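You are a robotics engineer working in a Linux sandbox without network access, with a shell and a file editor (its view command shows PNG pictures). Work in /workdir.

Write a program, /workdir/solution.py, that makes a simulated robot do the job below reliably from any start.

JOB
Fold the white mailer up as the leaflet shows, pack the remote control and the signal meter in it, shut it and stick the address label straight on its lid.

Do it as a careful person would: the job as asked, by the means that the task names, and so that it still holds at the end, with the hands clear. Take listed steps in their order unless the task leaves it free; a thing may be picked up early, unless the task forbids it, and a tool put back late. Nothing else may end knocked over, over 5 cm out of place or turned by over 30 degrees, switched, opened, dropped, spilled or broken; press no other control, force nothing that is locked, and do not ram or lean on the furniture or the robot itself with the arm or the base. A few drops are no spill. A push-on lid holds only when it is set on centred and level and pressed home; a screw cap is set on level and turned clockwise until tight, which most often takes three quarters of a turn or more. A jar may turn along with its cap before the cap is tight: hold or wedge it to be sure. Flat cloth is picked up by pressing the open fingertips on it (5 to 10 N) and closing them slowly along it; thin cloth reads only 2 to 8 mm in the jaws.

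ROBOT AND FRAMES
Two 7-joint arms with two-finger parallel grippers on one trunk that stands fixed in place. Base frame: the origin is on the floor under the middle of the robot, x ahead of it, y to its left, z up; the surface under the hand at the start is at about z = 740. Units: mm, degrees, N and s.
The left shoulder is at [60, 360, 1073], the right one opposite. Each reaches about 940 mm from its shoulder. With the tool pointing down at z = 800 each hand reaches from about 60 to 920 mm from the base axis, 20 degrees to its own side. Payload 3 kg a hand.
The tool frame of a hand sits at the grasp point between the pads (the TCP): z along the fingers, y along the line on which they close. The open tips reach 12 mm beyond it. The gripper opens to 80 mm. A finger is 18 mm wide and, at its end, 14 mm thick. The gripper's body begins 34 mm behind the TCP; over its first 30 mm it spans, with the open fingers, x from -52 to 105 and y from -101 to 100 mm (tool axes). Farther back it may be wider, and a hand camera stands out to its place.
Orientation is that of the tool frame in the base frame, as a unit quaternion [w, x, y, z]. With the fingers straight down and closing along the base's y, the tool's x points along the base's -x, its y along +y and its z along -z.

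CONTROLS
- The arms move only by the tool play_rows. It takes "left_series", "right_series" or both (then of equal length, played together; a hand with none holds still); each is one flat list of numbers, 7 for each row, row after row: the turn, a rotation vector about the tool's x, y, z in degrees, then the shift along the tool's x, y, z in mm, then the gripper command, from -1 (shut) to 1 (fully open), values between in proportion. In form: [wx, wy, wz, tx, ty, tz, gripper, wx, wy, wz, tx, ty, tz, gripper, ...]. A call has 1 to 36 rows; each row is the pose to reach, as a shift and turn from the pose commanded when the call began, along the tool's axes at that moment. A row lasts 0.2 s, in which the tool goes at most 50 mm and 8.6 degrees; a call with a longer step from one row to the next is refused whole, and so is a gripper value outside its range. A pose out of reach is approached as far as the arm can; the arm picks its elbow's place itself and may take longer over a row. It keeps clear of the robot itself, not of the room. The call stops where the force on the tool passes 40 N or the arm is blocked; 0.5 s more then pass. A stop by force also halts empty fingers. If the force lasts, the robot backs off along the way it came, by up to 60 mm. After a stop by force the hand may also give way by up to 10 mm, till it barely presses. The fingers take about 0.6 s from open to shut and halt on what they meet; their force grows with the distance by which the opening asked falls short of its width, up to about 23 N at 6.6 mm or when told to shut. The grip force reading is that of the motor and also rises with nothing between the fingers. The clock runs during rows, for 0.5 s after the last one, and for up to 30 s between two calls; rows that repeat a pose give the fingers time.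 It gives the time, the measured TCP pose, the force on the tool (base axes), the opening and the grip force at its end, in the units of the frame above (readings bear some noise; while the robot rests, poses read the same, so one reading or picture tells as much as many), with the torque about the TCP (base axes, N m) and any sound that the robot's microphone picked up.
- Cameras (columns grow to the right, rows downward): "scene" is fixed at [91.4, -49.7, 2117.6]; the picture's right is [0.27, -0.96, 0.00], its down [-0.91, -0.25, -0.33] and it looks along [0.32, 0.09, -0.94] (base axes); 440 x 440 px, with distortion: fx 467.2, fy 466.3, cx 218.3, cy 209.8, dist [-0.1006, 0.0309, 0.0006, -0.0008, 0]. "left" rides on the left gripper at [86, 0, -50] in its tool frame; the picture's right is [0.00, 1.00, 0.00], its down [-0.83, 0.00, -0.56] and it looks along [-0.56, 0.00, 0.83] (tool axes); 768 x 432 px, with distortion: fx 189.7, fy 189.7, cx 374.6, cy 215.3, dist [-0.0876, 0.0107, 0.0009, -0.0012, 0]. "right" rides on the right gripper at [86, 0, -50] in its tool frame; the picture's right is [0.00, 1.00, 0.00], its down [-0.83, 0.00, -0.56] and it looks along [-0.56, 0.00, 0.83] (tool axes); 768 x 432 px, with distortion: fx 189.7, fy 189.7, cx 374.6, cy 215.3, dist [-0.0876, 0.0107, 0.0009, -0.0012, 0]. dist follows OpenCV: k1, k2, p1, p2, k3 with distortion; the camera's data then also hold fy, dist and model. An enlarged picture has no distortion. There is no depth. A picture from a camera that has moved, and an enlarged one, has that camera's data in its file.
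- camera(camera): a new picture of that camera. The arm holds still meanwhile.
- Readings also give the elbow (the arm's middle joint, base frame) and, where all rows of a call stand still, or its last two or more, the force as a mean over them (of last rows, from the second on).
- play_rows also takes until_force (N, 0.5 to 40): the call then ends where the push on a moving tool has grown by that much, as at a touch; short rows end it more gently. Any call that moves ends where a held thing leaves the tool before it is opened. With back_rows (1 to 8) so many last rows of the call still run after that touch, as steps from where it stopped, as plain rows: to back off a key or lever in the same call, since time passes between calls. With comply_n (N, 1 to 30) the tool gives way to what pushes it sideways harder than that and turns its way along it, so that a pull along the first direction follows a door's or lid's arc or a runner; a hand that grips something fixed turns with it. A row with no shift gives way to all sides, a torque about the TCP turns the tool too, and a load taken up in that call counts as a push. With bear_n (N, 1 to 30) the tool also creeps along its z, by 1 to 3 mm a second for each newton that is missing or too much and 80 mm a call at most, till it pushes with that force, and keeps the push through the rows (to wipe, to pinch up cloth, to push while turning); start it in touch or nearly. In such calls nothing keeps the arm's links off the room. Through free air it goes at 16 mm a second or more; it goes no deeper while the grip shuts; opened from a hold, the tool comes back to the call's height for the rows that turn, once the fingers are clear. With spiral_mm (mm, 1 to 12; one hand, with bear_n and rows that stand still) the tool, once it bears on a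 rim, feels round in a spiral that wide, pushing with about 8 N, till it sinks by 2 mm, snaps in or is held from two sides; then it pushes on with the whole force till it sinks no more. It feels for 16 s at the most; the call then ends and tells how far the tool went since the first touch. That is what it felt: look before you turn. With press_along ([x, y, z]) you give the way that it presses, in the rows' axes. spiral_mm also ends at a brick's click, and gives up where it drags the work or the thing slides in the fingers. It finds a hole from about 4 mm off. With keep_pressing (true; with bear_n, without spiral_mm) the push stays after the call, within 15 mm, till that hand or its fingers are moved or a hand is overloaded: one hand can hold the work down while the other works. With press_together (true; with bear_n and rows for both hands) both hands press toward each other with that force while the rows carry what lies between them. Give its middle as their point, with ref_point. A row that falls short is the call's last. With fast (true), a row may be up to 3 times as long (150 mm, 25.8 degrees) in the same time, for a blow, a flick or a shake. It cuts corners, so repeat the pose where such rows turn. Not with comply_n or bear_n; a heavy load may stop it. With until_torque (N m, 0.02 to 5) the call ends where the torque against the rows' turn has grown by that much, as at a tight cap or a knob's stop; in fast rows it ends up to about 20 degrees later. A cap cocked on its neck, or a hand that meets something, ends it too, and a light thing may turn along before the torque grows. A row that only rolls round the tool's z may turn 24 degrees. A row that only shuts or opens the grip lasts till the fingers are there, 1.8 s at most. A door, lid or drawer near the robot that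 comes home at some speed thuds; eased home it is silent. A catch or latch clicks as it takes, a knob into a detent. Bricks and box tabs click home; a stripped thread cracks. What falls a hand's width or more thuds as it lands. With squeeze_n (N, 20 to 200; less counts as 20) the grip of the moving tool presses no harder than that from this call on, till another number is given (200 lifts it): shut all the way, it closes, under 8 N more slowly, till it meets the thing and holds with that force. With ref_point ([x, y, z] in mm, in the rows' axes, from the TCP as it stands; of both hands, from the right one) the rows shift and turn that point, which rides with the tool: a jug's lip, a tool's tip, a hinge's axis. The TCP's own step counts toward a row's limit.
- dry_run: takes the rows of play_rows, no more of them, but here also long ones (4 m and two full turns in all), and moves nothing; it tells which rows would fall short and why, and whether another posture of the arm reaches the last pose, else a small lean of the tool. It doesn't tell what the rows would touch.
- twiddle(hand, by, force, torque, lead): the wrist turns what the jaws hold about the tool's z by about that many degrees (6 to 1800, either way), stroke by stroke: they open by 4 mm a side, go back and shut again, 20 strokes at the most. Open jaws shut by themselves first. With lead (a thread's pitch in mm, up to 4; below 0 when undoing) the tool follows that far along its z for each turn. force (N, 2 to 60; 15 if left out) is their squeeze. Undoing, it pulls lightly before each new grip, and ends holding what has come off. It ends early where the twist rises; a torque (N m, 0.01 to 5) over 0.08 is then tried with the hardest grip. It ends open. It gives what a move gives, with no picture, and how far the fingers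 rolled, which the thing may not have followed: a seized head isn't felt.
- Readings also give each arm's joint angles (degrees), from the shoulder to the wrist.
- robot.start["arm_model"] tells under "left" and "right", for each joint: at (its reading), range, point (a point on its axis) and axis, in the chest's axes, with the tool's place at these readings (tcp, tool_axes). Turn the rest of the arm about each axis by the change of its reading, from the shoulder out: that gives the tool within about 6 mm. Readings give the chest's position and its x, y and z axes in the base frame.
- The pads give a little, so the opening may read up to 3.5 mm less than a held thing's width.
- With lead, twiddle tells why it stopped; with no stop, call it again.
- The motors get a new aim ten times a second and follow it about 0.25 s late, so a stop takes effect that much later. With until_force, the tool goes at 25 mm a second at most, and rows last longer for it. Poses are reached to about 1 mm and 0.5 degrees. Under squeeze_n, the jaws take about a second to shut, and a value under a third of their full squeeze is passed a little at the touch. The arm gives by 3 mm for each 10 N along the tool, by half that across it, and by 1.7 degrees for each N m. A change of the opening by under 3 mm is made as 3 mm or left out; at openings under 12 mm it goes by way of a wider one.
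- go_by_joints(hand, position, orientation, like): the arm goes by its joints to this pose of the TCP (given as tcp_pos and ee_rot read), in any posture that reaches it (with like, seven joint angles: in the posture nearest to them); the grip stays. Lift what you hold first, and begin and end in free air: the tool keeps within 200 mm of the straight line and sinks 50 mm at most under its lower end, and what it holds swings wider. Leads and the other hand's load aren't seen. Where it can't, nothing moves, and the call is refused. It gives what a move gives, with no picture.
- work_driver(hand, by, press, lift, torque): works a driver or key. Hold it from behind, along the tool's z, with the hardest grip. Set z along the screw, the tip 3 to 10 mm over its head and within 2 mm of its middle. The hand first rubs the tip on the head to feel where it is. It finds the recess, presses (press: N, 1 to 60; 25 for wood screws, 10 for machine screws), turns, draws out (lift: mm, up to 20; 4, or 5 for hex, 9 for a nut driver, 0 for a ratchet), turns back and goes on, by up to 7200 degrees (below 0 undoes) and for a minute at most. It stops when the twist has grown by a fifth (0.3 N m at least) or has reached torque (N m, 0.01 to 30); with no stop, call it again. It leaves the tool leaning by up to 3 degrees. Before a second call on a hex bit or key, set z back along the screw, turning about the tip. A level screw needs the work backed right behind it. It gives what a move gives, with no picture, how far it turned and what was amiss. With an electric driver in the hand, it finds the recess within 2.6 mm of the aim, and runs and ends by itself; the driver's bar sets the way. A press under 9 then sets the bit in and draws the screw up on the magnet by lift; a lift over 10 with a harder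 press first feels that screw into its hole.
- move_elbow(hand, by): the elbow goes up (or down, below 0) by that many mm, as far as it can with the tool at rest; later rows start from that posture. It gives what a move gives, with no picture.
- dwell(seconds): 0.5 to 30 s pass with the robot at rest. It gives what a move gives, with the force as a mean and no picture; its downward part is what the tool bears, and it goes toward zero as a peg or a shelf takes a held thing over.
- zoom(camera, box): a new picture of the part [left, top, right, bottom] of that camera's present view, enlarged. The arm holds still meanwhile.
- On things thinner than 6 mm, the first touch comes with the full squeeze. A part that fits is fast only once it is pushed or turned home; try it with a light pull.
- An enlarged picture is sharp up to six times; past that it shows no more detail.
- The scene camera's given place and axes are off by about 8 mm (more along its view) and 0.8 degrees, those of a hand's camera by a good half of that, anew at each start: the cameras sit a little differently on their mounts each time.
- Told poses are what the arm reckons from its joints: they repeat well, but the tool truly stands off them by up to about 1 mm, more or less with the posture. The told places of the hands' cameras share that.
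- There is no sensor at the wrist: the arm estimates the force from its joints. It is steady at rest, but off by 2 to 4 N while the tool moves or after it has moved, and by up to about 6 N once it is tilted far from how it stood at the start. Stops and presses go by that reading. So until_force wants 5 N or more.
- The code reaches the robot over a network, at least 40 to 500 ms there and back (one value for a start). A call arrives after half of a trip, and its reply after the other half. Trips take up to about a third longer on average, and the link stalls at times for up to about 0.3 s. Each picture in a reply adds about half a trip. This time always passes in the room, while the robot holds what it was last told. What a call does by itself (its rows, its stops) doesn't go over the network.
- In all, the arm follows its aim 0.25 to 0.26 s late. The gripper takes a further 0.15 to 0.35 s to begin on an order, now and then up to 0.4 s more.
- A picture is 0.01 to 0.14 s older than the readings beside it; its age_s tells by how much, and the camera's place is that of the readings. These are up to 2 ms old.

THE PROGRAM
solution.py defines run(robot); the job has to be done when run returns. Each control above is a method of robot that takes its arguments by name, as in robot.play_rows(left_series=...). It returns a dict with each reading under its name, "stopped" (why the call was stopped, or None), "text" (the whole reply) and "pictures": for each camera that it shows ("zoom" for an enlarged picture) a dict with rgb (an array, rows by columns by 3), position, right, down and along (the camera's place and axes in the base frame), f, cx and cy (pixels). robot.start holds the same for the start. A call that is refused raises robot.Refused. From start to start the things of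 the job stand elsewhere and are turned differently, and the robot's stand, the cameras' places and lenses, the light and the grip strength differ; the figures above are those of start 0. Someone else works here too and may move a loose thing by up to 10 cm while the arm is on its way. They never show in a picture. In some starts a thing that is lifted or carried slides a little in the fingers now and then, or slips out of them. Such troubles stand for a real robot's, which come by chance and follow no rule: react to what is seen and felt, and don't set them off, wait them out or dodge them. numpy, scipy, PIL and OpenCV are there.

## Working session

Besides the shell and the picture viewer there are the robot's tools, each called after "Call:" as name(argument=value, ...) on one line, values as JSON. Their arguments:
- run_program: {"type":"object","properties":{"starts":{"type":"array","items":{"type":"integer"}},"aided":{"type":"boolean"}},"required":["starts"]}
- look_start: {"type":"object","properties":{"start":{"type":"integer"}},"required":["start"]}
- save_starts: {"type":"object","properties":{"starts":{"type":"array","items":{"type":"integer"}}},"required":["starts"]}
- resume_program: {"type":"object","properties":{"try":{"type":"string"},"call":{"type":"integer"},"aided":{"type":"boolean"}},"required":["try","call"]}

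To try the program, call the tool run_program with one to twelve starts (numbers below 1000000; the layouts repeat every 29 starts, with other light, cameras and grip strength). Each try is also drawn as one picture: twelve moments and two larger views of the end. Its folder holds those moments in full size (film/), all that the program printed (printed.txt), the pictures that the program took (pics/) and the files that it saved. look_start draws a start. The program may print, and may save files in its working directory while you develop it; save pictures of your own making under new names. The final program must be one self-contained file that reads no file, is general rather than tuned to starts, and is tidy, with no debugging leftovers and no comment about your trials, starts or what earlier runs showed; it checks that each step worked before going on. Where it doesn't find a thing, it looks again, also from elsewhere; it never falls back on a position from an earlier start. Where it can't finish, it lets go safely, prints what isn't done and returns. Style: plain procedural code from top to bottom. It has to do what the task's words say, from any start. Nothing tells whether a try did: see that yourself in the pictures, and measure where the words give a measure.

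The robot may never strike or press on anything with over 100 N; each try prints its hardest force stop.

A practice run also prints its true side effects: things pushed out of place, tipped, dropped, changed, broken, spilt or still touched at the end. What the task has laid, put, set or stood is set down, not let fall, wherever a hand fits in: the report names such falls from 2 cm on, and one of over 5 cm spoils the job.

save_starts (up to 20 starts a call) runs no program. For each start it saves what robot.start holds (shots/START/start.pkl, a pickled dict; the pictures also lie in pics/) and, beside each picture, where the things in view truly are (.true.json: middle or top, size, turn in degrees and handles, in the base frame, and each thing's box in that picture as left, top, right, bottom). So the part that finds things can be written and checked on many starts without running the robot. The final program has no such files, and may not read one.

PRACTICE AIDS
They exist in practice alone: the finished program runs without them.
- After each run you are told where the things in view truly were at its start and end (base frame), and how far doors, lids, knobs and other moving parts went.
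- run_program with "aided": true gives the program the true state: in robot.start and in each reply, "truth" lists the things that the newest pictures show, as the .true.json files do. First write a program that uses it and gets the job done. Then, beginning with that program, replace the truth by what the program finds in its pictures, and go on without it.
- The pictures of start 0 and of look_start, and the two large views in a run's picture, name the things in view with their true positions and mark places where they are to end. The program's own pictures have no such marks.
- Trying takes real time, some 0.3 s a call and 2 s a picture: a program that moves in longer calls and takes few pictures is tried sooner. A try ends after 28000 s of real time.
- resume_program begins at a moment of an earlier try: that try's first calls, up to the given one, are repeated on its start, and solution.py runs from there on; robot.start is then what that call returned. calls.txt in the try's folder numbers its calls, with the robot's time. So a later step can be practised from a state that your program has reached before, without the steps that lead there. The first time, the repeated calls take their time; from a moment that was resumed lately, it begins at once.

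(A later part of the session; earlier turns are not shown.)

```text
truly, at the start (base frame, mm): white mailer middle [468.0, 93.0, 741.0], turned 58.0 degrees; remote control middle [536.0, 320.0, 748.0], turned -159.0 degrees; white mailer inside top [464.0, 95.0, 743.0], turned 58.0 degrees; signal meter middle [608.0, 451.0, 748.0], turned 25.0 degrees; address label middle [558.0, -246.0, 815.0], turned -54.0 degrees; white mailer right lid wing middle [389.0, 269.0, 741.0], turned to 0.0 degrees (shut 90.0, open 0.0); white mailer right back ear middle [462.0, 233.0, 741.0], turned to 0.0 degrees (shut 90.0, open 0.0); white mailer right wall top middle [553.0, 227.0, 741.0], turned to -0.0 degrees (shut 90.0, open 0.0); white mailer right outer wall middle [535.0, 199.0, 741.0], turned to -0.0 degrees (shut 90.0, open 0.0); white mailer right inner wall middle [570.0, 254.0, 741.0], turned to -0.0 degrees (shut 90.0, open 0.0); white mailer lid middle [332.0, 179.0, 741.0], turned to -0.0 degrees (shut 90.0, open 0.0); white mailer back wall middle [399.0, 137.0, 741.0], turned to -0.0 degrees (shut 90.0, open 0.0); white mailer left wall top middle [383.0, -40.0, 741.0], turned to -0.0 degrees (shut 90.0, open 0.0); white mailer left outer wall middle [400.0, -13.0, 741.0], turned to -0.0 degrees (shut 90.0, open 0.0); white mailer left inner wall middle [366.0, -67.0, 741.0], turned to -0.0 degrees (shut 90.0, open 0.0); white mailer left front ear middle [473.0, -47.0, 741.0], turned to -0.0 degrees (shut 90.0, open 0.0)
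truly, at the end (base frame, mm): signal meter middle [422.0, 106.0, 767.0], turned -179.0 degrees; address label middle [445.0, 102.0, 800.0], turned 1.0 degrees; white mailer lid middle [422.0, 103.0, 798.0], turned to 91.5 degrees (shut 90.0, open 0.0); white mailer back wall middle [422.0, 154.0, 771.0], turned to 91.1 degrees (shut 90.0, open 0.0); white mailer right wall top middle [515.0, 104.0, 800.0], turned to 92.8 degrees (shut 90.0, open 0.0); white mailer front wall middle [423.0, 51.0, 771.0], turned to 89.3 degrees (shut 90.0, open 0.0); white mailer tuck flap middle [423.0, 54.0, 770.0], turned to 88.1 degrees (shut 90.0, open 0.0); white mailer right lid wing middle [507.0, 105.0, 777.0], turned to 90.1 degrees (shut 90.0, open 0.0); white mailer right inner wall middle [511.0, 104.0, 772.0], turned to 86.5 degrees (shut 90.0, open 0.0); white mailer right outer wall middle [518.0, 104.0, 771.0], turned to 89.5 degrees (shut 90.0, open 0.0); white mailer left wall top middle [330.0, 102.0, 800.0], turned to 93.9 degrees (shut 90.0, open 0.0); white mailer left front ear middle [330.0, 73.0, 770.0], turned to 89.4 degrees (shut 90.0, open 0.0); white mailer left lid wing middle [338.0, 103.0, 777.0], turned to 89.2 degrees (shut 90.0, open 0.0); white mailer left inner wall middle [333.0, 102.0, 771.0], turned to 85.4 degrees (shut 90.0, open 0.0); white mailer left outer wall middle [326.0, 102.0, 771.0], turned to 89.6 degrees (shut 90.0, open 0.0); label feeder middle [591.0, -222.0, 777.0], turned -54.0 degrees
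truly, parts that move: white mailer right lid wing turns from 90 (shut) to 0 (open) degrees: 0 at the start, 0 to 152.4 on the way, 90.1 at the end; white mailer right back ear turns from 90 (shut) to 0 (open) degrees: 0 at the start, -42.9 to 148 on the way, 89.4 at the end; white mailer right wall top turns from 90 (shut) to 0 (open) degrees: -0 at the start, -0.4 to 93.1 on the way, 92.8 at the end; white mailer right outer wall turns from 90 (shut) to 0 (open) degrees: -0 at the start, -0 to 90.5 on the way, 89.5 at the end; white mailer right inner wall turns from 90 (shut) to 0 (open) degrees: -0 at the start, -0 to 111.7 on the way, 86.5 at the end; white mailer lid turns from 90 (shut) to 0 (open) degrees: -0 at the start, -140 to 91.5 on the way, 91.5 at the end; white mailer back wall turns from 90 (shut) to 0 (open) degrees: -0 at the start, -0 to 150.4 on the way, 91.1 at the end; white mailer left wall top turns from 90 (shut) to 0 (open) degrees: -0 at the start, -0.4 to 99.1 on the way, 93.9 at the end
Trouble: a finger came down on something
Trouble: a finger came down on something
Trouble: a finger came down on something
Trouble: a finger came down on something
The mailer is folded, packed, shut and labelled.
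step 14 calls 612 t 1242.9

start 166: the program ran to its end; ended at 376 s after 190 calls; force stops 0; side effects: none; picture: runs/121_start166/film.png
truly, at the start (base frame, mm): white mailer middle [556.0, 108.0, 741.0], turned 166.0 degrees; remote control middle [488.0, 390.0, 748.0], turned -57.0 degrees; white mailer inside top [555.0, 104.0, 743.0], turned 166.0 degrees; signal meter middle [770.0, 355.0, 748.0], turned 7.0 degrees; address label middle [523.0, -337.0, 815.0], turned -114.0 degrees; white mailer right lid wing middle [414.0, -22.0, 741.0], turned to 0.0 degrees (shut 90.0, open 0.0); white mailer right back ear middle [425.0, 58.0, 741.0], turned to 0.0 degrees (shut 90.0, open 0.0); white mailer lid middle [517.0, -48.0, 741.0], turned to -0.0 degrees (shut 90.0, open 0.0); white mailer tuck flap middle [499.0, -121.0, 741.0], turned to -0.0 degrees (shut 90.0, open 0.0); white mailer right front ear middle [463.0, 213.0, 741.0], turned to -0.0 degrees (shut 90.0, open 0.0); white mailer back wall middle [536.0, 29.0, 741.0], turned to -0.0 degrees (shut 90.0, open 0.0); white mailer right outer wall middle [434.0, 138.0, 741.0], turned to -0.0 degrees (shut 90.0, open 0.0); white mailer right wall top middle [402.0, 146.0, 741.0], turned to -0.0 degrees (shut 90.0, open 0.0); white mailer right inner wall middle [371.0, 154.0, 741.0], turned to -0.0 degrees (shut 90.0, open 0.0); white mailer left lid wing middle [620.0, -74.0, 741.0], turned to 0.0 degrees (shut 90.0, open 0.0); white mailer front wall middle [575.0, 186.0, 741.0], turned to 0.0 degrees (shut 90.0, open 0.0)
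truly, at the end (base frame, mm): white mailer middle [507.0, 61.0, 742.0], turned -131.0 degrees; remote control middle [488.0, 390.0, 748.0], turned -57.0 degrees; white mailer inside top [510.0, 58.0, 743.0], turned -131.0 degrees; signal meter middle [770.0, 355.0, 748.0], turned 7.0 degrees; address label middle [523.0, -337.0, 815.0], turned -114.0 degrees; white mailer left outer wall middle [589.0, 156.0, 742.0], turned to 0.0 degrees (shut 90.0, open 0.0); white mailer left wall top middle [611.0, 181.0, 742.0], turned to -0.0 degrees (shut 90.0, open 0.0); white mailer right lid wing middle [559.0, -124.0, 742.0], turned to -0.0 degrees (shut 90.0, open 0.0); white mailer left front ear middle [522.0, 200.0, 742.0], turned to 0.0 degrees (shut 90.0, open 0.0); white mailer left inner wall middle [632.0, 205.0, 742.0], turned to -0.0 degrees (shut 90.0, open 0.0); white mailer lid middle [629.0, -44.0, 742.0], turned to 0.0 degrees (shut 90.0, open 0.0); white mailer right back ear middle [492.0, -78.0, 742.0], turned to 0.2 degrees (shut 90.0, open 0.0); white mailer back wall middle [569.0, 8.0, 742.0], turned to -0.0 degrees (shut 90.0, open 0.0); white mailer left back ear middle [643.0, 96.0, 742.0], turned to 0.0 degrees (shut 90.0, open 0.0); white mailer tuck flap middle [686.0, -94.0, 742.0], turned to -0.0 degrees (shut 90.0, open 0.0); white mailer front wall middle [446.0, 114.0, 742.0], turned to -0.0 degrees (shut 90.0, open 0.0)
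truly, parts that move: white mailer right lid wing turns from 90 (shut) to 0 (open) degrees: 0 at the start, 0 to 0 on the way, -0 at the end; white mailer right back ear turns from 90 (shut) to 0 (open) degrees: 0 at the start, 0 to 0.2 on the way, 0.2 at the end; white mailer lid turns from 90 (shut) to 0 (open) degrees: -0 at the start, -0 to -0 on the way, 0 at the end; white mailer tuck flap turns from 90 (shut) to 0 (open) degrees: -0 at the start, -0 to -0 on the way, -0 at the end; white mailer right front ear turns from 90 (shut) to 0 (open) degrees: -0 at the start, -0 to -0 on the way, 0 at the end; white mailer back wall turns from 90 (shut) to 0 (open) degrees: -0 at the start, -0 to -0 on the way, -0 at the end; white mailer right outer wall turns from 90 (shut) to 0 (open) degrees: -0 at the start, -0 to -0 on the way, 0 at the end; white mailer right wall top turns from 90 (shut) to 0 (open) degrees: -0 at the start, -0 to -0 on the way, -0 at the end
Trouble: a finger came down on something
Trouble: a finger came down on something
Trouble: a finger came down on something
Trouble: a finger came down on something
Trouble: a finger came down on something
Trouble: a finger came down on something
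Trouble: a finger came down on something
Trouble: a finger came down on something
Trouble: a finger came down on something
Trouble: a finger came down on something
Trouble: a finger came down on something
Trouble: the mailer could not be brought to a free place
Not done: folding the mailer, packing it, shutting it, labelling it
step 1 calls 190 t 375.7

start 167: the program ran to its end; ended at 1120 s after 564 calls; force stops 0; side effects: none; picture: runs/121_start167/film.png
truly, at the start (base frame, mm): white mailer middle [451.0, -65.0, 741.0], turned -82.0 degrees; remote control middle [557.0, 352.0, 748.0], turned -95.0 degrees; white mailer inside top [455.0, -64.0, 743.0], turned -82.0 degrees; signal meter middle [555.0, 186.0, 748.0], turned -90.0 degrees; address label middle [482.0, -362.0, 815.0], turned -114.0 degrees; white mailer left inner wall middle [426.0, 124.0, 741.0], turned to -0.0 degrees (shut 90.0, open 0.0); white mailer left back ear middle [515.0, 60.0, 741.0], turned to 0.0 degrees (shut 90.0, open 0.0); white mailer left lid wing middle [596.0, 62.0, 741.0], turned to 0.0 degrees (shut 90.0, open 0.0); white mailer left wall top middle [430.0, 92.0, 741.0], turned to -0.0 degrees (shut 90.0, open 0.0); white mailer right lid wing middle [625.0, -148.0, 741.0], turned to 0.0 degrees (shut 90.0, open 0.0); leaflet middle [816.0, -57.0, 873.0], turned -95.0 degrees; white mailer left outer wall middle [435.0, 60.0, 741.0], turned to -0.0 degrees (shut 90.0, open 0.0); label feeder middle [519.0, -379.0, 777.0], turned -114.0 degrees; white mailer right back ear middle [545.0, -168.0, 741.0], turned to 0.0 degrees (shut 90.0, open 0.0); white mailer right inner wall middle [477.0, -253.0, 741.0], turned to 0.0 degrees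 (shut 90.0, open 0.0); white mailer right wall top middle [472.0, -222.0, 741.0], turned to 0.0 degrees (shut 90.0, open 0.0)
truly, at the end (base frame, mm): signal meter middle [451.0, 18.0, 767.0], turned 1.0 degrees; address label middle [470.0, 13.0, 800.0], turned 0.0 degrees; white mailer lid middle [449.0, 16.0, 798.0], turned to 91.5 degrees (shut 90.0, open 0.0); white mailer back wall middle [449.0, 66.0, 771.0], turned to 91.2 degrees (shut 90.0, open 0.0); white mailer right wall top middle [542.0, 15.0, 800.0], turned to 93.6 degrees (shut 90.0, open 0.0); white mailer front wall middle [449.0, -37.0, 771.0], turned to 89.3 degrees (shut 90.0, open 0.0); white mailer tuck flap middle [449.0, -34.0, 770.0], turned to 88.1 degrees (shut 90.0, open 0.0); white mailer right lid wing middle [534.0, 16.0, 777.0], turned to 89.6 degrees (shut 90.0, open 0.0); white mailer right inner wall middle [538.0, 15.0, 771.0], turned to 85.7 degrees (shut 90.0, open 0.0); white mailer left wall top middle [356.0, 16.0, 800.0], turned to 93.4 degrees (shut 90.0, open 0.0); white mailer right outer wall middle [545.0, 15.0, 771.0], turned to 89.5 degrees (shut 90.0, open 0.0); white mailer left front ear middle [356.0, -14.0, 770.0], turned to 89.4 degrees (shut 90.0, open 0.0); white mailer left lid wing middle [364.0, 17.0, 777.0], turned to 89.8 degrees (shut 90.0, open 0.0); white mailer left inner wall middle [360.0, 16.0, 771.0], turned to 85.9 degrees (shut 90.0, open 0.0); white mailer left outer wall middle [353.0, 16.0, 771.0], turned to 89.5 degrees (shut 90.0, open 0.0); label feeder middle [519.0, -379.0, 777.0], turned -114.0 degrees
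truly, parts that move: white mailer left inner wall turns from 90 (shut) to 0 (open) degrees: -0 at the start, -0 to 110.6 on the way, 85.9 at the end; white mailer left back ear turns from 90 (shut) to 0 (open) degrees: 0 at the start, -50 to 147.8 on the way, 89.5 at the end; white mailer left lid wing turns from 90 (shut) to 0 (open) degrees: 0 at the start, 0 to 152.5 on the way, 89.8 at the end; white mailer left wall top turns from 90 (shut) to 0 (open) degrees: -0 at the start, -0.4 to 98.3 on the way, 93.4 at the end; white mailer right lid wing turns from 90 (shut) to 0 (open) degrees: 0 at the start, 0 to 151.5 on the way, 89.6 at the end; white mailer left outer wall turns from 90 (shut) to 0 (open) degrees: -0 at the start, -0.2 to 90.4 on the way, 89.5 at the end; white mailer right back ear turns from 90 (shut) to 0 (open) degrees: 0 at the start, -48.7 to 147.4 on the way, 89.5 at the end; white mailer right inner wall turns from 90 (shut) to 0 (open) degrees: 0 at the start, 0 to 110.8 on the way, 85.7 at the end
The mailer is folded, packed, shut and labelled.
step 14 calls 564 t 1119.6

start 168: the program ran to its end; ended at 1255 s after 642 calls; force stops 0; side effects: none; picture: runs/121_start168/film.png
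truly, at the start (base frame, mm): white mailer middle [449.0, 100.0, 741.0], turned 42.0 degrees; remote control middle [455.0, 452.0, 748.0], turned 10.0 degrees; white mailer inside top [447.0, 103.0, 743.0], turned 42.0 degrees; signal meter middle [573.0, 334.0, 748.0], turned 104.0 degrees; address label middle [389.0, -262.0, 815.0], turned -61.0 degrees; white mailer right lid wing middle [421.0, 291.0, 741.0], turned to 0.0 degrees (shut 90.0, open 0.0); white mailer right back ear middle [482.0, 236.0, 741.0], turned to 0.0 degrees (shut 90.0, open 0.0); white mailer right inner wall middle [591.0, 227.0, 741.0], turned to -0.0 degrees (shut 90.0, open 0.0); white mailer right wall top middle [567.0, 206.0, 741.0], turned to -0.0 degrees (shut 90.0, open 0.0); white mailer right outer wall middle [543.0, 184.0, 741.0], turned to -0.0 degrees (shut 90.0, open 0.0); white mailer lid middle [342.0, 220.0, 741.0], turned to -0.0 degrees (shut 90.0, open 0.0); white mailer tuck flap middle [292.0, 276.0, 741.0], turned to -0.0 degrees (shut 90.0, open 0.0); white mailer left front ear middle [417.0, -36.0, 741.0], turned to -0.0 degrees (shut 90.0, open 0.0); white mailer back wall middle [395.0, 161.0, 741.0], turned to -0.0 degrees (shut 90.0, open 0.0); white mailer left outer wall middle [356.0, 17.0, 741.0], turned to -0.0 degrees (shut 90.0, open 0.0); white mailer left wall top middle [331.0, -5.0, 741.0], turned to -0.0 degrees (shut 90.0, open 0.0)
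truly, at the end (base frame, mm): signal meter middle [470.0, 111.0, 767.0], turned -180.0 degrees; address label middle [493.0, 110.0, 800.0], turned 1.0 degrees; white mailer lid middle [470.0, 110.0, 798.0], turned to 91.5 degrees (shut 90.0, open 0.0); white mailer right wall top middle [563.0, 112.0, 800.0], turned to 91.2 degrees (shut 90.0, open 0.0); white mailer back wall middle [469.0, 160.0, 771.0], turned to 91.1 degrees (shut 90.0, open 0.0); white mailer front wall middle [472.0, 58.0, 771.0], turned to 89.3 degrees (shut 90.0, open 0.0); white mailer tuck flap middle [471.0, 61.0, 770.0], turned to 88.0 degrees (shut 90.0, open 0.0); white mailer right lid wing middle [555.0, 113.0, 777.0], turned to 90.2 degrees (shut 90.0, open 0.0); white mailer right inner wall middle [559.0, 112.0, 772.0], turned to 88.1 degrees (shut 90.0, open 0.0); white mailer right outer wall middle [566.0, 112.0, 771.0], turned to 89.5 degrees (shut 90.0, open 0.0); white mailer left wall top middle [378.0, 107.0, 800.0], turned to 93.1 degrees (shut 90.0, open 0.0); white mailer left front ear middle [378.0, 78.0, 770.0], turned to 89.4 degrees (shut 90.0, open 0.0); white mailer left lid wing middle [386.0, 109.0, 777.0], turned to 89.5 degrees (shut 90.0, open 0.0); white mailer left inner wall middle [381.0, 107.0, 771.0], turned to 86.2 degrees (shut 90.0, open 0.0); white mailer left outer wall middle [374.0, 107.0, 771.0], turned to 89.5 degrees (shut 90.0, open 0.0); label feeder middle [425.0, -242.0, 777.0], turned -61.0 degrees
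truly, parts that move: white mailer right lid wing turns from 90 (shut) to 0 (open) degrees: 0 at the start, 0 to 152.8 on the way, 90.2 at the end; white mailer right back ear turns from 90 (shut) to 0 (open) degrees: 0 at the start, -34.9 to 147.8 on the way, 89.5 at the end; white mailer right inner wall turns from 90 (shut) to 0 (open) degrees: -0 at the start, -0 to 119.5 on the way, 88.1 at the end; white mailer right wall top turns from 90 (shut) to 0 (open) degrees: -0 at the start, -0.4 to 91.5 on the way, 91.2 at the end; white mailer right outer wall turns from 90 (shut) to 0 (open) degrees: -0 at the start, -0.1 to 90.5 on the way, 89.5 at the end; white mailer lid turns from 90 (shut) to 0 (open) degrees: -0 at the start, -140 to 91.5 on the way, 91.5 at the end; white mailer tuck flap turns from 90 (shut) to 0 (open) degrees: -0 at the start, -0 to 117.4 on the way, 88 at the end; white mailer left front ear turns from 90 (shut) to 0 (open) degrees: -0 at the start, -33.4 to 143.4 on the way, 89.4 at the end
The mailer is folded, packed, shut and labelled.
step 14 calls 642 t 1254.1

start 169: the program ran to its end; ended at 1200 s after 586 calls; force stops 0; side effects: none; picture: runs/121_start169/film.png
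truly, at the start (base frame, mm): white mailer middle [571.0, 155.0, 741.0], turned 136.0 degrees; remote control middle [555.0, 496.0, 748.0], turned 103.0 degrees; white mailer inside top [569.0, 152.0, 743.0], turned 136.0 degrees; signal meter middle [739.0, 428.0, 748.0], turned -125.0 degrees; address label middle [533.0, -290.0, 815.0], turned -53.0 degrees; white mailer left lid wing middle [535.0, -34.0, 741.0], turned to 0.0 degrees (shut 90.0, open 0.0); white mailer left back ear middle [598.0, 18.0, 741.0], turned to 0.0 degrees (shut 90.0, open 0.0); white mailer right front ear middle [545.0, 292.0, 741.0], turned to -0.0 degrees (shut 90.0, open 0.0); white mailer right inner wall middle [436.0, 288.0, 741.0], turned to -0.0 degrees (shut 90.0, open 0.0); white mailer right wall top middle [458.0, 266.0, 741.0], turned to -0.0 degrees (shut 90.0, open 0.0); white mailer lid middle [459.0, 41.0, 741.0], turned to -0.0 degrees (shut 90.0, open 0.0); white mailer left outer wall middle [661.0, 67.0, 741.0], turned to -0.0 degrees (shut 90.0, open 0.0); white mailer left wall top middle [684.0, 44.0, 741.0], turned to -0.0 degrees (shut 90.0, open 0.0); white mailer back wall middle [515.0, 97.0, 741.0], turned to -0.0 degrees (shut 90.0, open 0.0); white mailer left inner wall middle [707.0, 22.0, 741.0], turned to -0.0 degrees (shut 90.0, open 0.0); white mailer right outer wall middle [482.0, 243.0, 741.0], turned to -0.0 degrees (shut 90.0, open 0.0)
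truly, at the end (base frame, mm): white mailer inside top [472.0, 97.0, 743.0], turned 0.0 degrees; signal meter middle [474.0, 96.0, 767.0], turned 0.0 degrees; address label middle [494.0, 93.0, 800.0], turned 0.0 degrees; white mailer lid middle [472.0, 94.0, 798.0], turned to 91.5 degrees (shut 90.0, open 0.0); white mailer back wall middle [473.0, 144.0, 771.0], turned to 91.1 degrees (shut 90.0, open 0.0); white mailer front wall middle [472.0, 41.0, 771.0], turned to 89.3 degrees (shut 90.0, open 0.0); white mailer right wall top middle [565.0, 93.0, 800.0], turned to 92.4 degrees (shut 90.0, open 0.0); white mailer tuck flap middle [472.0, 44.0, 770.0], turned to 88.1 degrees (shut 90.0, open 0.0); white mailer right lid wing middle [557.0, 94.0, 777.0], turned to 89.4 degrees (shut 90.0, open 0.0); white mailer right inner wall middle [561.0, 93.0, 772.0], turned to 86.9 degrees (shut 90.0, open 0.0); white mailer left wall top middle [379.0, 94.0, 800.0], turned to 93.3 degrees (shut 90.0, open 0.0); white mailer right outer wall middle [568.0, 93.0, 771.0], turned to 89.5 degrees (shut 90.0, open 0.0); white mailer left front ear middle [379.0, 65.0, 770.0], turned to 89.4 degrees (shut 90.0, open 0.0); white mailer left lid wing middle [387.0, 95.0, 777.0], turned to 89.5 degrees (shut 90.0, open 0.0); white mailer left inner wall middle [383.0, 94.0, 771.0], turned to 86.0 degrees (shut 90.0, open 0.0); white mailer left outer wall middle [376.0, 94.0, 771.0], turned to 89.5 degrees (shut 90.0, open 0.0)
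truly, parts that move: white mailer left lid wing turns from 90 (shut) to 0 (open) degrees: 0 at the start, 0 to 151.9 on the way, 89.5 at the end; white mailer left back ear turns from 90 (shut) to 0 (open) degrees: 0 at the start, -47.2 to 148.2 on the way, 89.5 at the end; white mailer right front ear turns from 90 (shut) to 0 (open) degrees: -0 at the start, -30.7 to 143.9 on the way, 89.4 at the end; white mailer right inner wall turns from 90 (shut) to 0 (open) degrees: -0 at the start, -0 to 111.6 on the way, 86.9 at the end; white mailer right wall top turns from 90 (shut) to 0 (open) degrees: -0 at the start, -0.4 to 92.7 on the way, 92.4 at the end; white mailer lid turns from 90 (shut) to 0 (open) degrees: -0 at the start, -140 to 91.5 on the way, 91.5 at the end; white mailer left outer wall turns from 90 (shut) to 0 (open) degrees: -0 at the start, -0 to 90.4 on the way, 89.5 at the end; white mailer left wall top turns from 90 (shut) to 0 (open) degrees: -0 at the start, -0.4 to 98.2 on the way, 93.3 at the end
Trouble: the remote slipped out of the fingers
The mailer is folded, packed, shut and labelled.
step 14 calls 586 t 1199.1
```

```bash
cd /workdir && ls runs | tail -12 && grep -E "####|==|TROUBLE" runs/121_start160/log.txt | cut -c1-200 | head -60
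```

```text
119_start158
120_start138
121_start160
121_start161
121_start162
121_start163
121_start164
121_start165
121_start166
121_start167
121_start168
121_start169
[3 2s] == find cpu 0.8 box True 0.00 [444.   0. 170.]
[3 2s] == find cpu 0.6 leaflet True 0.00 [708.  20. -86.]
[3 2s] == find cpu 1.1 label True 0.00 [ 440. -400. -110.]
[3 2s] == find cpu 0.7 remote True 0.00 [692. 524. -10.]
[3 2s] == find cpu 0.7 meter True 0.00 [548. 164. -10.]
[18 28s] == calibrate cpu 1.7 [450.6   2.2 169.5] box err uv[ 0.4 -0.2] yaw 0.5 (age 0) mounts [ 3.9 -2.3 -7.9  0.2 -0.3 -0.1 -3.1  5.1  1.  -0.1 -0.1  0.3]
[18 28s] == find cpu 0.6 leaflet True 0.00 [712.  24. -86.]
[18 28s] == find cpu 1.2 label True 0.00 [ 440. -392. -110.]
[18 28s] == find cpu 0.7 remote True 0.00 [696. 528. -10.]
[18 28s] == find cpu 0.7 meter True 0.00 [552. 160. -10.]
[18 28s] == survey cpu 9.0 edge 246.0 ends (np.float64(-672.0), np.float64(520.0)) leaflet [712.  24. -86.] box [450.6   2.2 169.5] box err uv[ 0.4 -0.2] yaw 0.5 (age 0); remote [696. 528. -10.] remot
[18 28s] #### step 1 raising the front wall
[18 28s] == work_place cpu 1.8 front [ 450.6    2.2 -190.5] -> [422. -24. -90.]
[22 41s] == find cpu 0.7 meter True 0.00 [552. 160. -10.]
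[23 41s] == relocate cpu 0.7 meter moved 0.7 [552.4 159.8 -10.3] meter err uv[ 0.4 -0.2] yaw -0.3 (age 0)
[25 45s] == find cpu 0.6 meter True 0.00 [548. 160. -10.]
[26 45s] == relocate cpu 0.7 meter moved 5.0 [547.8 161.7 -10.2] meter err uv[-4.4  1. ] yaw -0.2 (age 0)
[41 76s] == fit_box cpu 0.4 [450.1   2.4 169.5] share 0.97 box err uv[ 1.  -0.2] yaw 0.5 (age 0) 
[41 76s] == work_place cpu 1.9 front [ 450.1    2.4 -190.5] -> [422.  16. -90.]
[60 128s] == fit_box cpu 0.3 [430.6  15.7 -91.9] share 0.93 box err uv[ 0.3 -0.4] yaw 0.1 (age 0) 
[60 128s] == work_place cpu 0.5 front [430.6  15.7 -91.9] -> [430.6  15.7 -91.9]
[80 166s] TROUBLE a move was stopped: stopped in row 2 (left hand): the force on the tool passed its limit at 40 N (the readings are from after the stop); the commanded pose is now the measured one  a
[88 185s] == fit_box cpu 1.1 [432.   15.8 -91.4] share 0.94 box err uv[ 0.3 -1. ] yaw 0.6 (age 0) 
[88 185s] == work_place cpu 0.5 front [432.   15.8 -91.4] -> [432.   15.8 -91.4]
[109 224s] TROUBLE a move was stopped: stopped in row 2 (left hand): the force on the tool passed its limit at 40 N (the readings are from after the stop); the commanded pose is now the measured one  
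[117 241s] == fit_box cpu 1.0 [434.2  16.8 -90.8] share 0.93 box err uv[-0.8 -0.8] yaw 0.2 (age 0) 
[117 241s] == work_place cpu 1.8 front [434.2  16.8 -90.8] -> [422.  56. -90.]
[134 276s] == fit_box cpu 0.4 [425.5  55.2 -90.5] share 0.96 box err uv[-0.2 -0.5] yaw 0.5 (age 0) 
[134 276s] == work_place cpu 2.0 front [425.5  55.2 -90.5] -> [422.  56. -90.]
[151 309s] == fit_box cpu 0.3 [419.5  59.2 -88.5] share 0.95 box err uv[-0.2 -0.5] yaw 0.5 (age 0) 
[151 309s] == work_place cpu 0.5 front [419.5  59.2 -88.5] -> [419.5  59.2 -88.5]
[171 346s] TROUBLE a move was stopped: stopped in row 2 (left hand): the force on the tool passed its limit at 40 N (the readings are from after the stop); the commanded pose is now the measured one  
[179 364s] == fit_box cpu 1.0 [421.2  59.4 -88.1] share 0.95 box err uv[-0.4 -0.8] yaw -0.1 (age 0) 
[179 364s] == work_place cpu 0.3 front [421.2  59.4 -88.1] -> [421.2  59.4 -88.1]
[221 450s] == fit_box cpu 1.0 [419.3  60.7 -88. ] share 0.93 box err uv[ 0.3 -0.7] yaw -0.0 (age 0) front=92 lfe=-15/-16 rfe=-15/-16
[221 450s] #### step 2 creasing the tuck flap
[221 450s] == work_place cpu 1.5 flaps [419.3  60.7 -88. ] -> [342.  24. -90.]
[236 484s] == fit_box cpu 0.3 [339.3  24.2 -89.9] share 0.96 box err uv[-0.2 -0.7] yaw 0.1 (age 0) front=92 lfe=-15 rfe=-15
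[236 484s] == work_place cpu 0.5 flaps [339.3  24.2 -89.9] -> [339.3  24.2 -89.9]
[254 522s] TROUBLE a flap slipped off the finger  achieve:1873 crease_tuck:1264 pry_up:1221
[262 539s] == fit_box cpu 1.0 [339.   25.7 -90.1] share 0.96 box err uv[-0.7 -1. ] yaw -0.1 (age 0) front=92 lfe=-15 rfe=-15
[262 539s] == work_place cpu 0.3 flaps [339.   25.7 -90.1] -> [339.   25.7 -90.1]
[281 579s] TROUBLE a flap slipped off the finger  achieve:1873 crease_tuck:1264 pry_up:1221
[289 596s] == fit_box cpu 0.9 [338.2  26.5 -90.6] share 0.95 box err uv[-0.5 -0.8] yaw 0.4 (age 0) front=92 lfe=-15 rfe=-15
[289 596s] == work_place cpu 1.4 flaps [338.2  26.5 -90.6] -> [350. -16. -90.]
[304 627s] == fit_box cpu 0.3 [347.6 -15.8 -89.7] share 0.95 box err uv[-0.2 -0.4] yaw 0.3 (age 0) front=92 lfe=-16 rfe=-15
[304 627s] == work_place cpu 0.5 flaps [347.6 -15.8 -89.7] -> [347.6 -15.8 -89.7]
[338 702s] == fit_box cpu 0.9 [347.5 -14.9 -90. ] share 0.96 box err uv[-0.1 -0.5] yaw -0.0 (age 0) front=92 tuck=72/67 lfe=-15 rfe=-15
[338 702s] #### step 3 creasing the wings
[338 702s] == work_place cpu 0.4 flaps [347.5 -14.9 -90. ] -> [347.5 -14.9 -90. ]
[366 759s] == fit_box cpu 1.0 [346.1 -12.6 -90.3] share 0.94 box err uv[-0.4 -0.9] yaw -0.3 (age 0) front=92 tuck=71/67 lw=94/91 lfe=-16 rw=95/92 rfe=-15
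[366 759s] #### step 4 raising the back wall
[366 759s] == work_place cpu 1.1 ears [346.1 -12.6 -90.3] -> [446.  32. -90.]
[381 793s] == fit_box cpu 0.3 [443.6  31.6 -90.1] share 0.94 box err uv[-0.6 -0.4] yaw -0.1 (age 0) front=92 tuck=71/67 lw=93/91 lfe=-15 rw=94/92 rfe=-16
[381 793s] == work_place cpu 0.6 ears [443.6  31.6 -90.1] -> [443.6  31.6 -90.1]
[410 857s] == fit_box cpu 3.3 [443.2  32.3 -90. ] share 0.91 box err uv[-0.3 -0.8] yaw -0.0 (age 0) front=84 back=84/84 lid=-77/-77 tuck=71/67 lw=93/91 lfe=-16 lbe=-26/-26 rw=92/90 rfe=-15 rbe=-24/-25
[410 857s] #### step 5 folding the ears in
[410 857s] == work_place cpu 0.6 ears [443.2  32.3 -90. ] -> [443.2  32.3 -90. ]
[444 953s] == fit_box cpu 1.0 [441.9  33.  -90.3] share 0.91 box err uv[ 0.  -1.1] yaw -0.3 (age 0) front=90 back=84/84 lid=-77/-77 tuck=70/67 lw=94/91 lfe=-16 lbe=-26/-26 rw=93/90 rfe=90/86 rbe=90/88
[444 953s] #### step 6 folding the ears in
```

```bash
cd /workdir && wc -l src/*.py && cat src/a_core.py
```

```text
  281 src/a_core.py
  450 src/b_vision.py
  141 src/c_look.py
  219 src/d_plan.py
  335 src/e_fold.py
  217 src/f_pack.py
  192 src/g_label.py
  106 src/h_run.py
 1941 total
"""Fold the white mailer, pack the remote control and the signal meter, shut it and stick the label on.

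Lengths are in mm and angles in degrees. The mailer's own frame has its origin on the table under the middle
of the floor panel: u runs to the right, v toward the lid and z up. Azimuths count from u toward v.
"""
import cv2
import numpy as np
from scipy.spatial.transform import Rotation

HANDS = ("left", "right")
SIDE = {"left": -1, "right": 1}
OTHER = {"left": "right", "right": "left"}
TABLE = 740.0
DOWN = np.diag([-1.0, 1.0, -1.0])
TIP = (0, 0, 12)
CAMERA = (86, 0, -50)
SHOULDER = {"left": np.array([60, 360, 1073.0]), "right": np.array([60, -360, 1073.0])}
ELBOW_OUT = (-105, 28, 100, 15, 0, -30, 0)  # changes to the joint angles of an arm's natural posture
ELBOW_IN = (55, 28, -42, 0, -15, -30, 25)
SQUARE = (0, 0, -90)  # a frame in which u is the robot's right and v is straight ahead
ITEMS = ("remote", "meter")

arm = {}    # the robot, its last reply, and the pose and opening asked of each hand
world = {}  # what has been measured: places, hinge angles, camera mounts, colours


class Trouble(Exception):
    """A step did not go as planned."""


# ---------------------------------------------------------------- geometry

def turn(axis, degrees):
    return cv2.Rodrigues(np.radians(degrees) * np.array(axis, float))[0]


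def spin(degrees):
    return turn((0, 0, 1), degrees)


def unit(degrees):
    return np.array([np.cos(np.radians(degrees)), np.sin(np.radians(degrees))])


def wrap(degrees, period=360):
    return (degrees + period / 2) % period - period / 2


def rectangle(u0, u1, v0, v1):
    return np.array([(u0, v0), (u1, v0), (u1, v1), (u0, v1)], float)


def place(name):
    return np.array([world[name, "x"], world[name, "y"], world[name, "yaw"]])


def set_place(name, where):
    world[name, "x"], world[name, "y"], world[name, "yaw"] = map(float, where)


def laid(outline, where):
    """An outline carried from a thing's own frame to its place on the table."""
    return np.asarray(outline, float) @ spin(where[2])[:2, :2].T + where[:2]


def point(u, v, z, where=None):
    x, y, yaw = place("box") if where is None else where
    return np.array([x, y, TABLE]) + spin(yaw) @ (u, v, z)


def along_box(vector):
    return np.asarray(vector, float) @ spin(world["box", "yaw"])


def tool(camera, tilt=0, toward=0, where=None):
    """Fingers down with the camera at an azimuth, then the tips swung by tilt toward another azimuth."""
    yaw = world["box", "yaw"] if where is None else where[2]
    return spin(yaw) @ turn((*unit(toward - 90), 0), tilt) @ spin(camera - 180) @ DOWN


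def leaning(camera, lean):
    return tool(camera, lean, camera + 180)


def at(u, v, z, axes, opening=0, spot=TIP, where=None):
    """The pose that brings a spot of the tool to a point of the mailer's frame."""
    return point(u, v, z, where) - axes @ np.array(spot, float), axes, opening


def lowest_at(u, v, z, axes, opening=0, across=0):
    """The pose that brings the lowest line of the rounded fingertips to a point."""
    return at(u, v, z + 1.5, axes, opening, (7.5 * np.clip(-20 * axes[2, 0], -1, 1), across, 10.5))


def mirrored(hand, azimuth):
    return azimuth if hand == "right" else 180 - azimuth


# ---------------------------------------------------------------- motion

def measured(hand):
    w, x, y, z = arm["reply"][hand + "_ee_rot"]
    return np.array(arm["reply"][hand + "_tcp_pos"], float), Rotation.from_quat([x, y, z, w]).as_matrix()


def tip(hand):
    position, axes = measured(hand)
    return along_box(position + axes @ TIP - point(0, 0, 0))


def force(hand):
    return along_box(arm["reply"][hand + "_wrist_force"])


def width(hand):
    return arm["reply"][hand + "_width"]


def off_shoulder(hand, position, axes):
    """A position moved away from the shoulder, where the elbow cannot bend far enough for an upright hand."""
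    wrist = position - 210 * axes[:, 2] - SHOULDER[hand]
    distance = np.linalg.norm(wrist[:2])
    short = 88 + np.sqrt(max(0, 210 ** 2 - wrist[2] ** 2)) - distance
    return position + np.append(wrist[:2] / distance, 0) * max(0, short) * (axes[2, 2] < -0.9)


def rows_along(hand, way, mm, degrees):
    position, axes, _ = arm[hand]
    rows = []
    for goal, goal_axes, opening in way:
        swing = Rotation.from_matrix(axes.T @ goal_axes).as_rotvec(degrees=True)
        count = int(max(1, np.ceil(np.linalg.norm(goal - position) / mm), np.ceil(np.linalg.norm(swing) / degrees)))
        for part in np.arange(1, count + 1) / count:
            turned = axes @ turn(swing, part)
            rows.append((off_shoulder(hand, position + (goal - position) * part, turned), turned, opening))
        position, axes = goal, goal_axes
    return rows


def move(ways, mm=40, degrees=8, slack=12, **options):
    """Play one list of poses (position, axes, opening) for each hand, at most mm and degrees a row."""
    rows = {hand: rows_along(hand, way, mm, degrees) for hand, way in ways.items()}
    count, arm["busy"] = max(map(len, rows.values())), next(iter(ways))
    for first in range(0, count, 36):
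        batch = {hand: [mine[min(k, len(mine) - 1)] for k in range(first, min(first + 36, count))]
                 for hand, mine in rows.items()}
        series = {}
        for hand, mine in batch.items():
            start, start_axes, _ = arm[hand]
            series[hand + "_series"] = [float(number) for position, axes, opening in mine for number in (
                *Rotation.from_matrix(start_axes.T @ axes).as_rotvec(degrees=True),
                *((position - start) @ start_axes), np.clip(opening / 40 - 1, -1, 1))]
        reply = arm["reply"] = arm["robot"].play_rows(**series, **options)
        arm["clicks"] += "click" in str(reply.get("heard"))
        stop = reply["stopped"]
        for hand, mine in batch.items():
            astray = stop or "bear_n" in options or f"{hand} hand out of reach" in reply["text"]
            arm[hand] = (*measured(hand), mine[-1][2]) if astray else mine[-1]
        if stop and ("left the tool" in stop or "until_force" in options):
            return False
        if stop:
            raise Trouble("a move was stopped: " + stop)
        for hand in batch:
            if np.linalg.norm(measured(hand)[0] - arm[hand][0]) > slack:
                raise Trouble(f"the {hand} hand fell short of its aim")
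    return True


def go(hand, *way, **options):
    return move({hand: way}, **options)


def persist(hand, *way, **options):
    """Follow a short way, and finish it slowly where a jolt of the card stops the move."""
    try:
        go(hand, *way, **options)
    except Trouble:
        go(hand, *way[-1:] * 3, **{**options, "mm": 1.2})


def shifted(hand, by=(0, 0, 0), opening=None):
    position, axes, asked = arm[hand]
    return position + by, axes, asked if opening is None else opening


def jaws(hand, opening, rows=4, **options):
    go(hand, *[shifted(hand, opening=opening)] * rows, **options)
    return width(hand)


def wait(seconds):
    arm["reply"] = arm["robot"].dwell(seconds=seconds)


def edge_on(ways, newtons):
    """Go slowly from pose to pose till the push on the hands has grown by some newtons. Tells at which pose."""
    free = {hand: force(hand) for hand in ways}
    for step, poses in enumerate(zip(*ways.values())):
        move({hand: [pose] for hand, pose in zip(ways, poses)}, mm=2.5, slack=25)
        if np.mean([np.linalg.norm(force(hand) - free[hand]) for hand in ways]) > newtons:
            break
    return step


def feel_table(poses):
    """Set fingertips gently on the table, where their poses would just touch it. Tells how high each one met it."""
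    def raised(heights):
        return {hand: [(position + (0, 0, heights[hand]), *rest)] for hand, (position, *rest) in poses.items()}

    for z, mm in ((40, 30), (6, 11)):
        move(raised(dict.fromkeys(poses, z)), mm=mm)
    move(raised(dict.fromkeys(poses, -1)), mm=1.2, until_force=30)
    met = {hand: measured(hand)[0][2] - pose[0][2] for hand, pose in poses.items()}
    if max(met.values()) > 2.1:
        raise Trouble("a finger came down on something")
    move(raised({hand: z + 3 for hand, z in met.items()}))
    return met


def bear(hand, newtons, by=(0, 0, 0), rows=6):
    """Press straight down and keep the push while the other hand works."""
    down = [float(number) for number in -arm[hand][1][2]]
    go(hand, *[shifted(hand, by)] * rows, bear_n=newtons, keep_pressing=True, press_along=down)


def lift_off(hand, by=20):
    pose = shifted(hand, (0, 0, by))
    go(hand, pose, pose, mm=15, slack=99)
    arm[hand] = (*measured(hand), pose[2])


def natural_joints(hand, position, axes):
    bearing = SIDE[hand] * np.degrees(np.arctan2(*(position - SHOULDER[hand])[1::-1]))
    camera = wrap(SIDE[hand] * np.degrees(np.arctan2(axes[1, 0], axes[0, 0])) + 90) + 90
    return [bearing, -10, 0, 145, 0, 40, bearing - camera]


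def forward(hand, joints):
    """The pose of the tool, and a point on each joint's axis and its direction, at some joint angles."""
    start = arm["robot"].start
    model = start["arm_model"][hand]
    axes, origin = np.array(start["chest axes"]).T, np.array(start["chest position"], float)
    pivots, directions = [], []
    for pivot, direction, angle in zip(model["point"], model["axis"], joints - np.array(model["at"])):
        pivots.append(origin + axes @ pivot)
        directions.append(axes @ direction)
        axes = axes @ turn(direction, angle)
        origin = pivots[-1] - axes @ pivot
    return origin + axes @ model["tcp"], axes @ np.array(model["tool_axes"]).T, np.array(pivots), np.array(directions)


def by_joints(hand, position, axes, like=None):
    """Tells whether the robot found a way."""
    x, y, z, w = Rotation.from_matrix(axes).as_quat().tolist()
    posture = {} if like is None else {"like": [float(angle) for angle in like]}
    try:
        arm["reply"] = arm["robot"].go_by_joints(hand=hand, position=position.tolist(), orientation=[w, x, y, z],
                                                 **posture)
    except arm["robot"].Refused:
        return False
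    if arm["reply"]["stopped"]:
        arm[hand] = (*measured(hand), arm[hand][2])
        raise Trouble("a move was stopped: " + arm["reply"]["stopped"])
    arm[hand] = (position, axes, arm[hand][2])
    return True


def travel(hand, pose, joints=None):
    """Go through free air into the given posture or one with the elbow up: at once, in stages or by way of another."""
    position, axes = off_shoulder(hand, *pose[:2]), pose[1]
    like = natural_joints(hand, position, axes) if joints is None else joints
    for _ in range(2):
        if by_joints(hand, position, axes, like):
            return
        for stage in np.linspace(arm["reply"][hand + "_joint angles"], like, 6)[1:-1]:
            spot, turned = forward(hand, stage)[:2]
            by_joints(hand, np.append(spot[:2], max(spot[2], TABLE + 280)), turned, stage)
        if by_joints(hand, position, axes, like):
            return
        if not by_joints(hand, position, axes):
            raise Trouble(f"the {hand} arm found no way")
```

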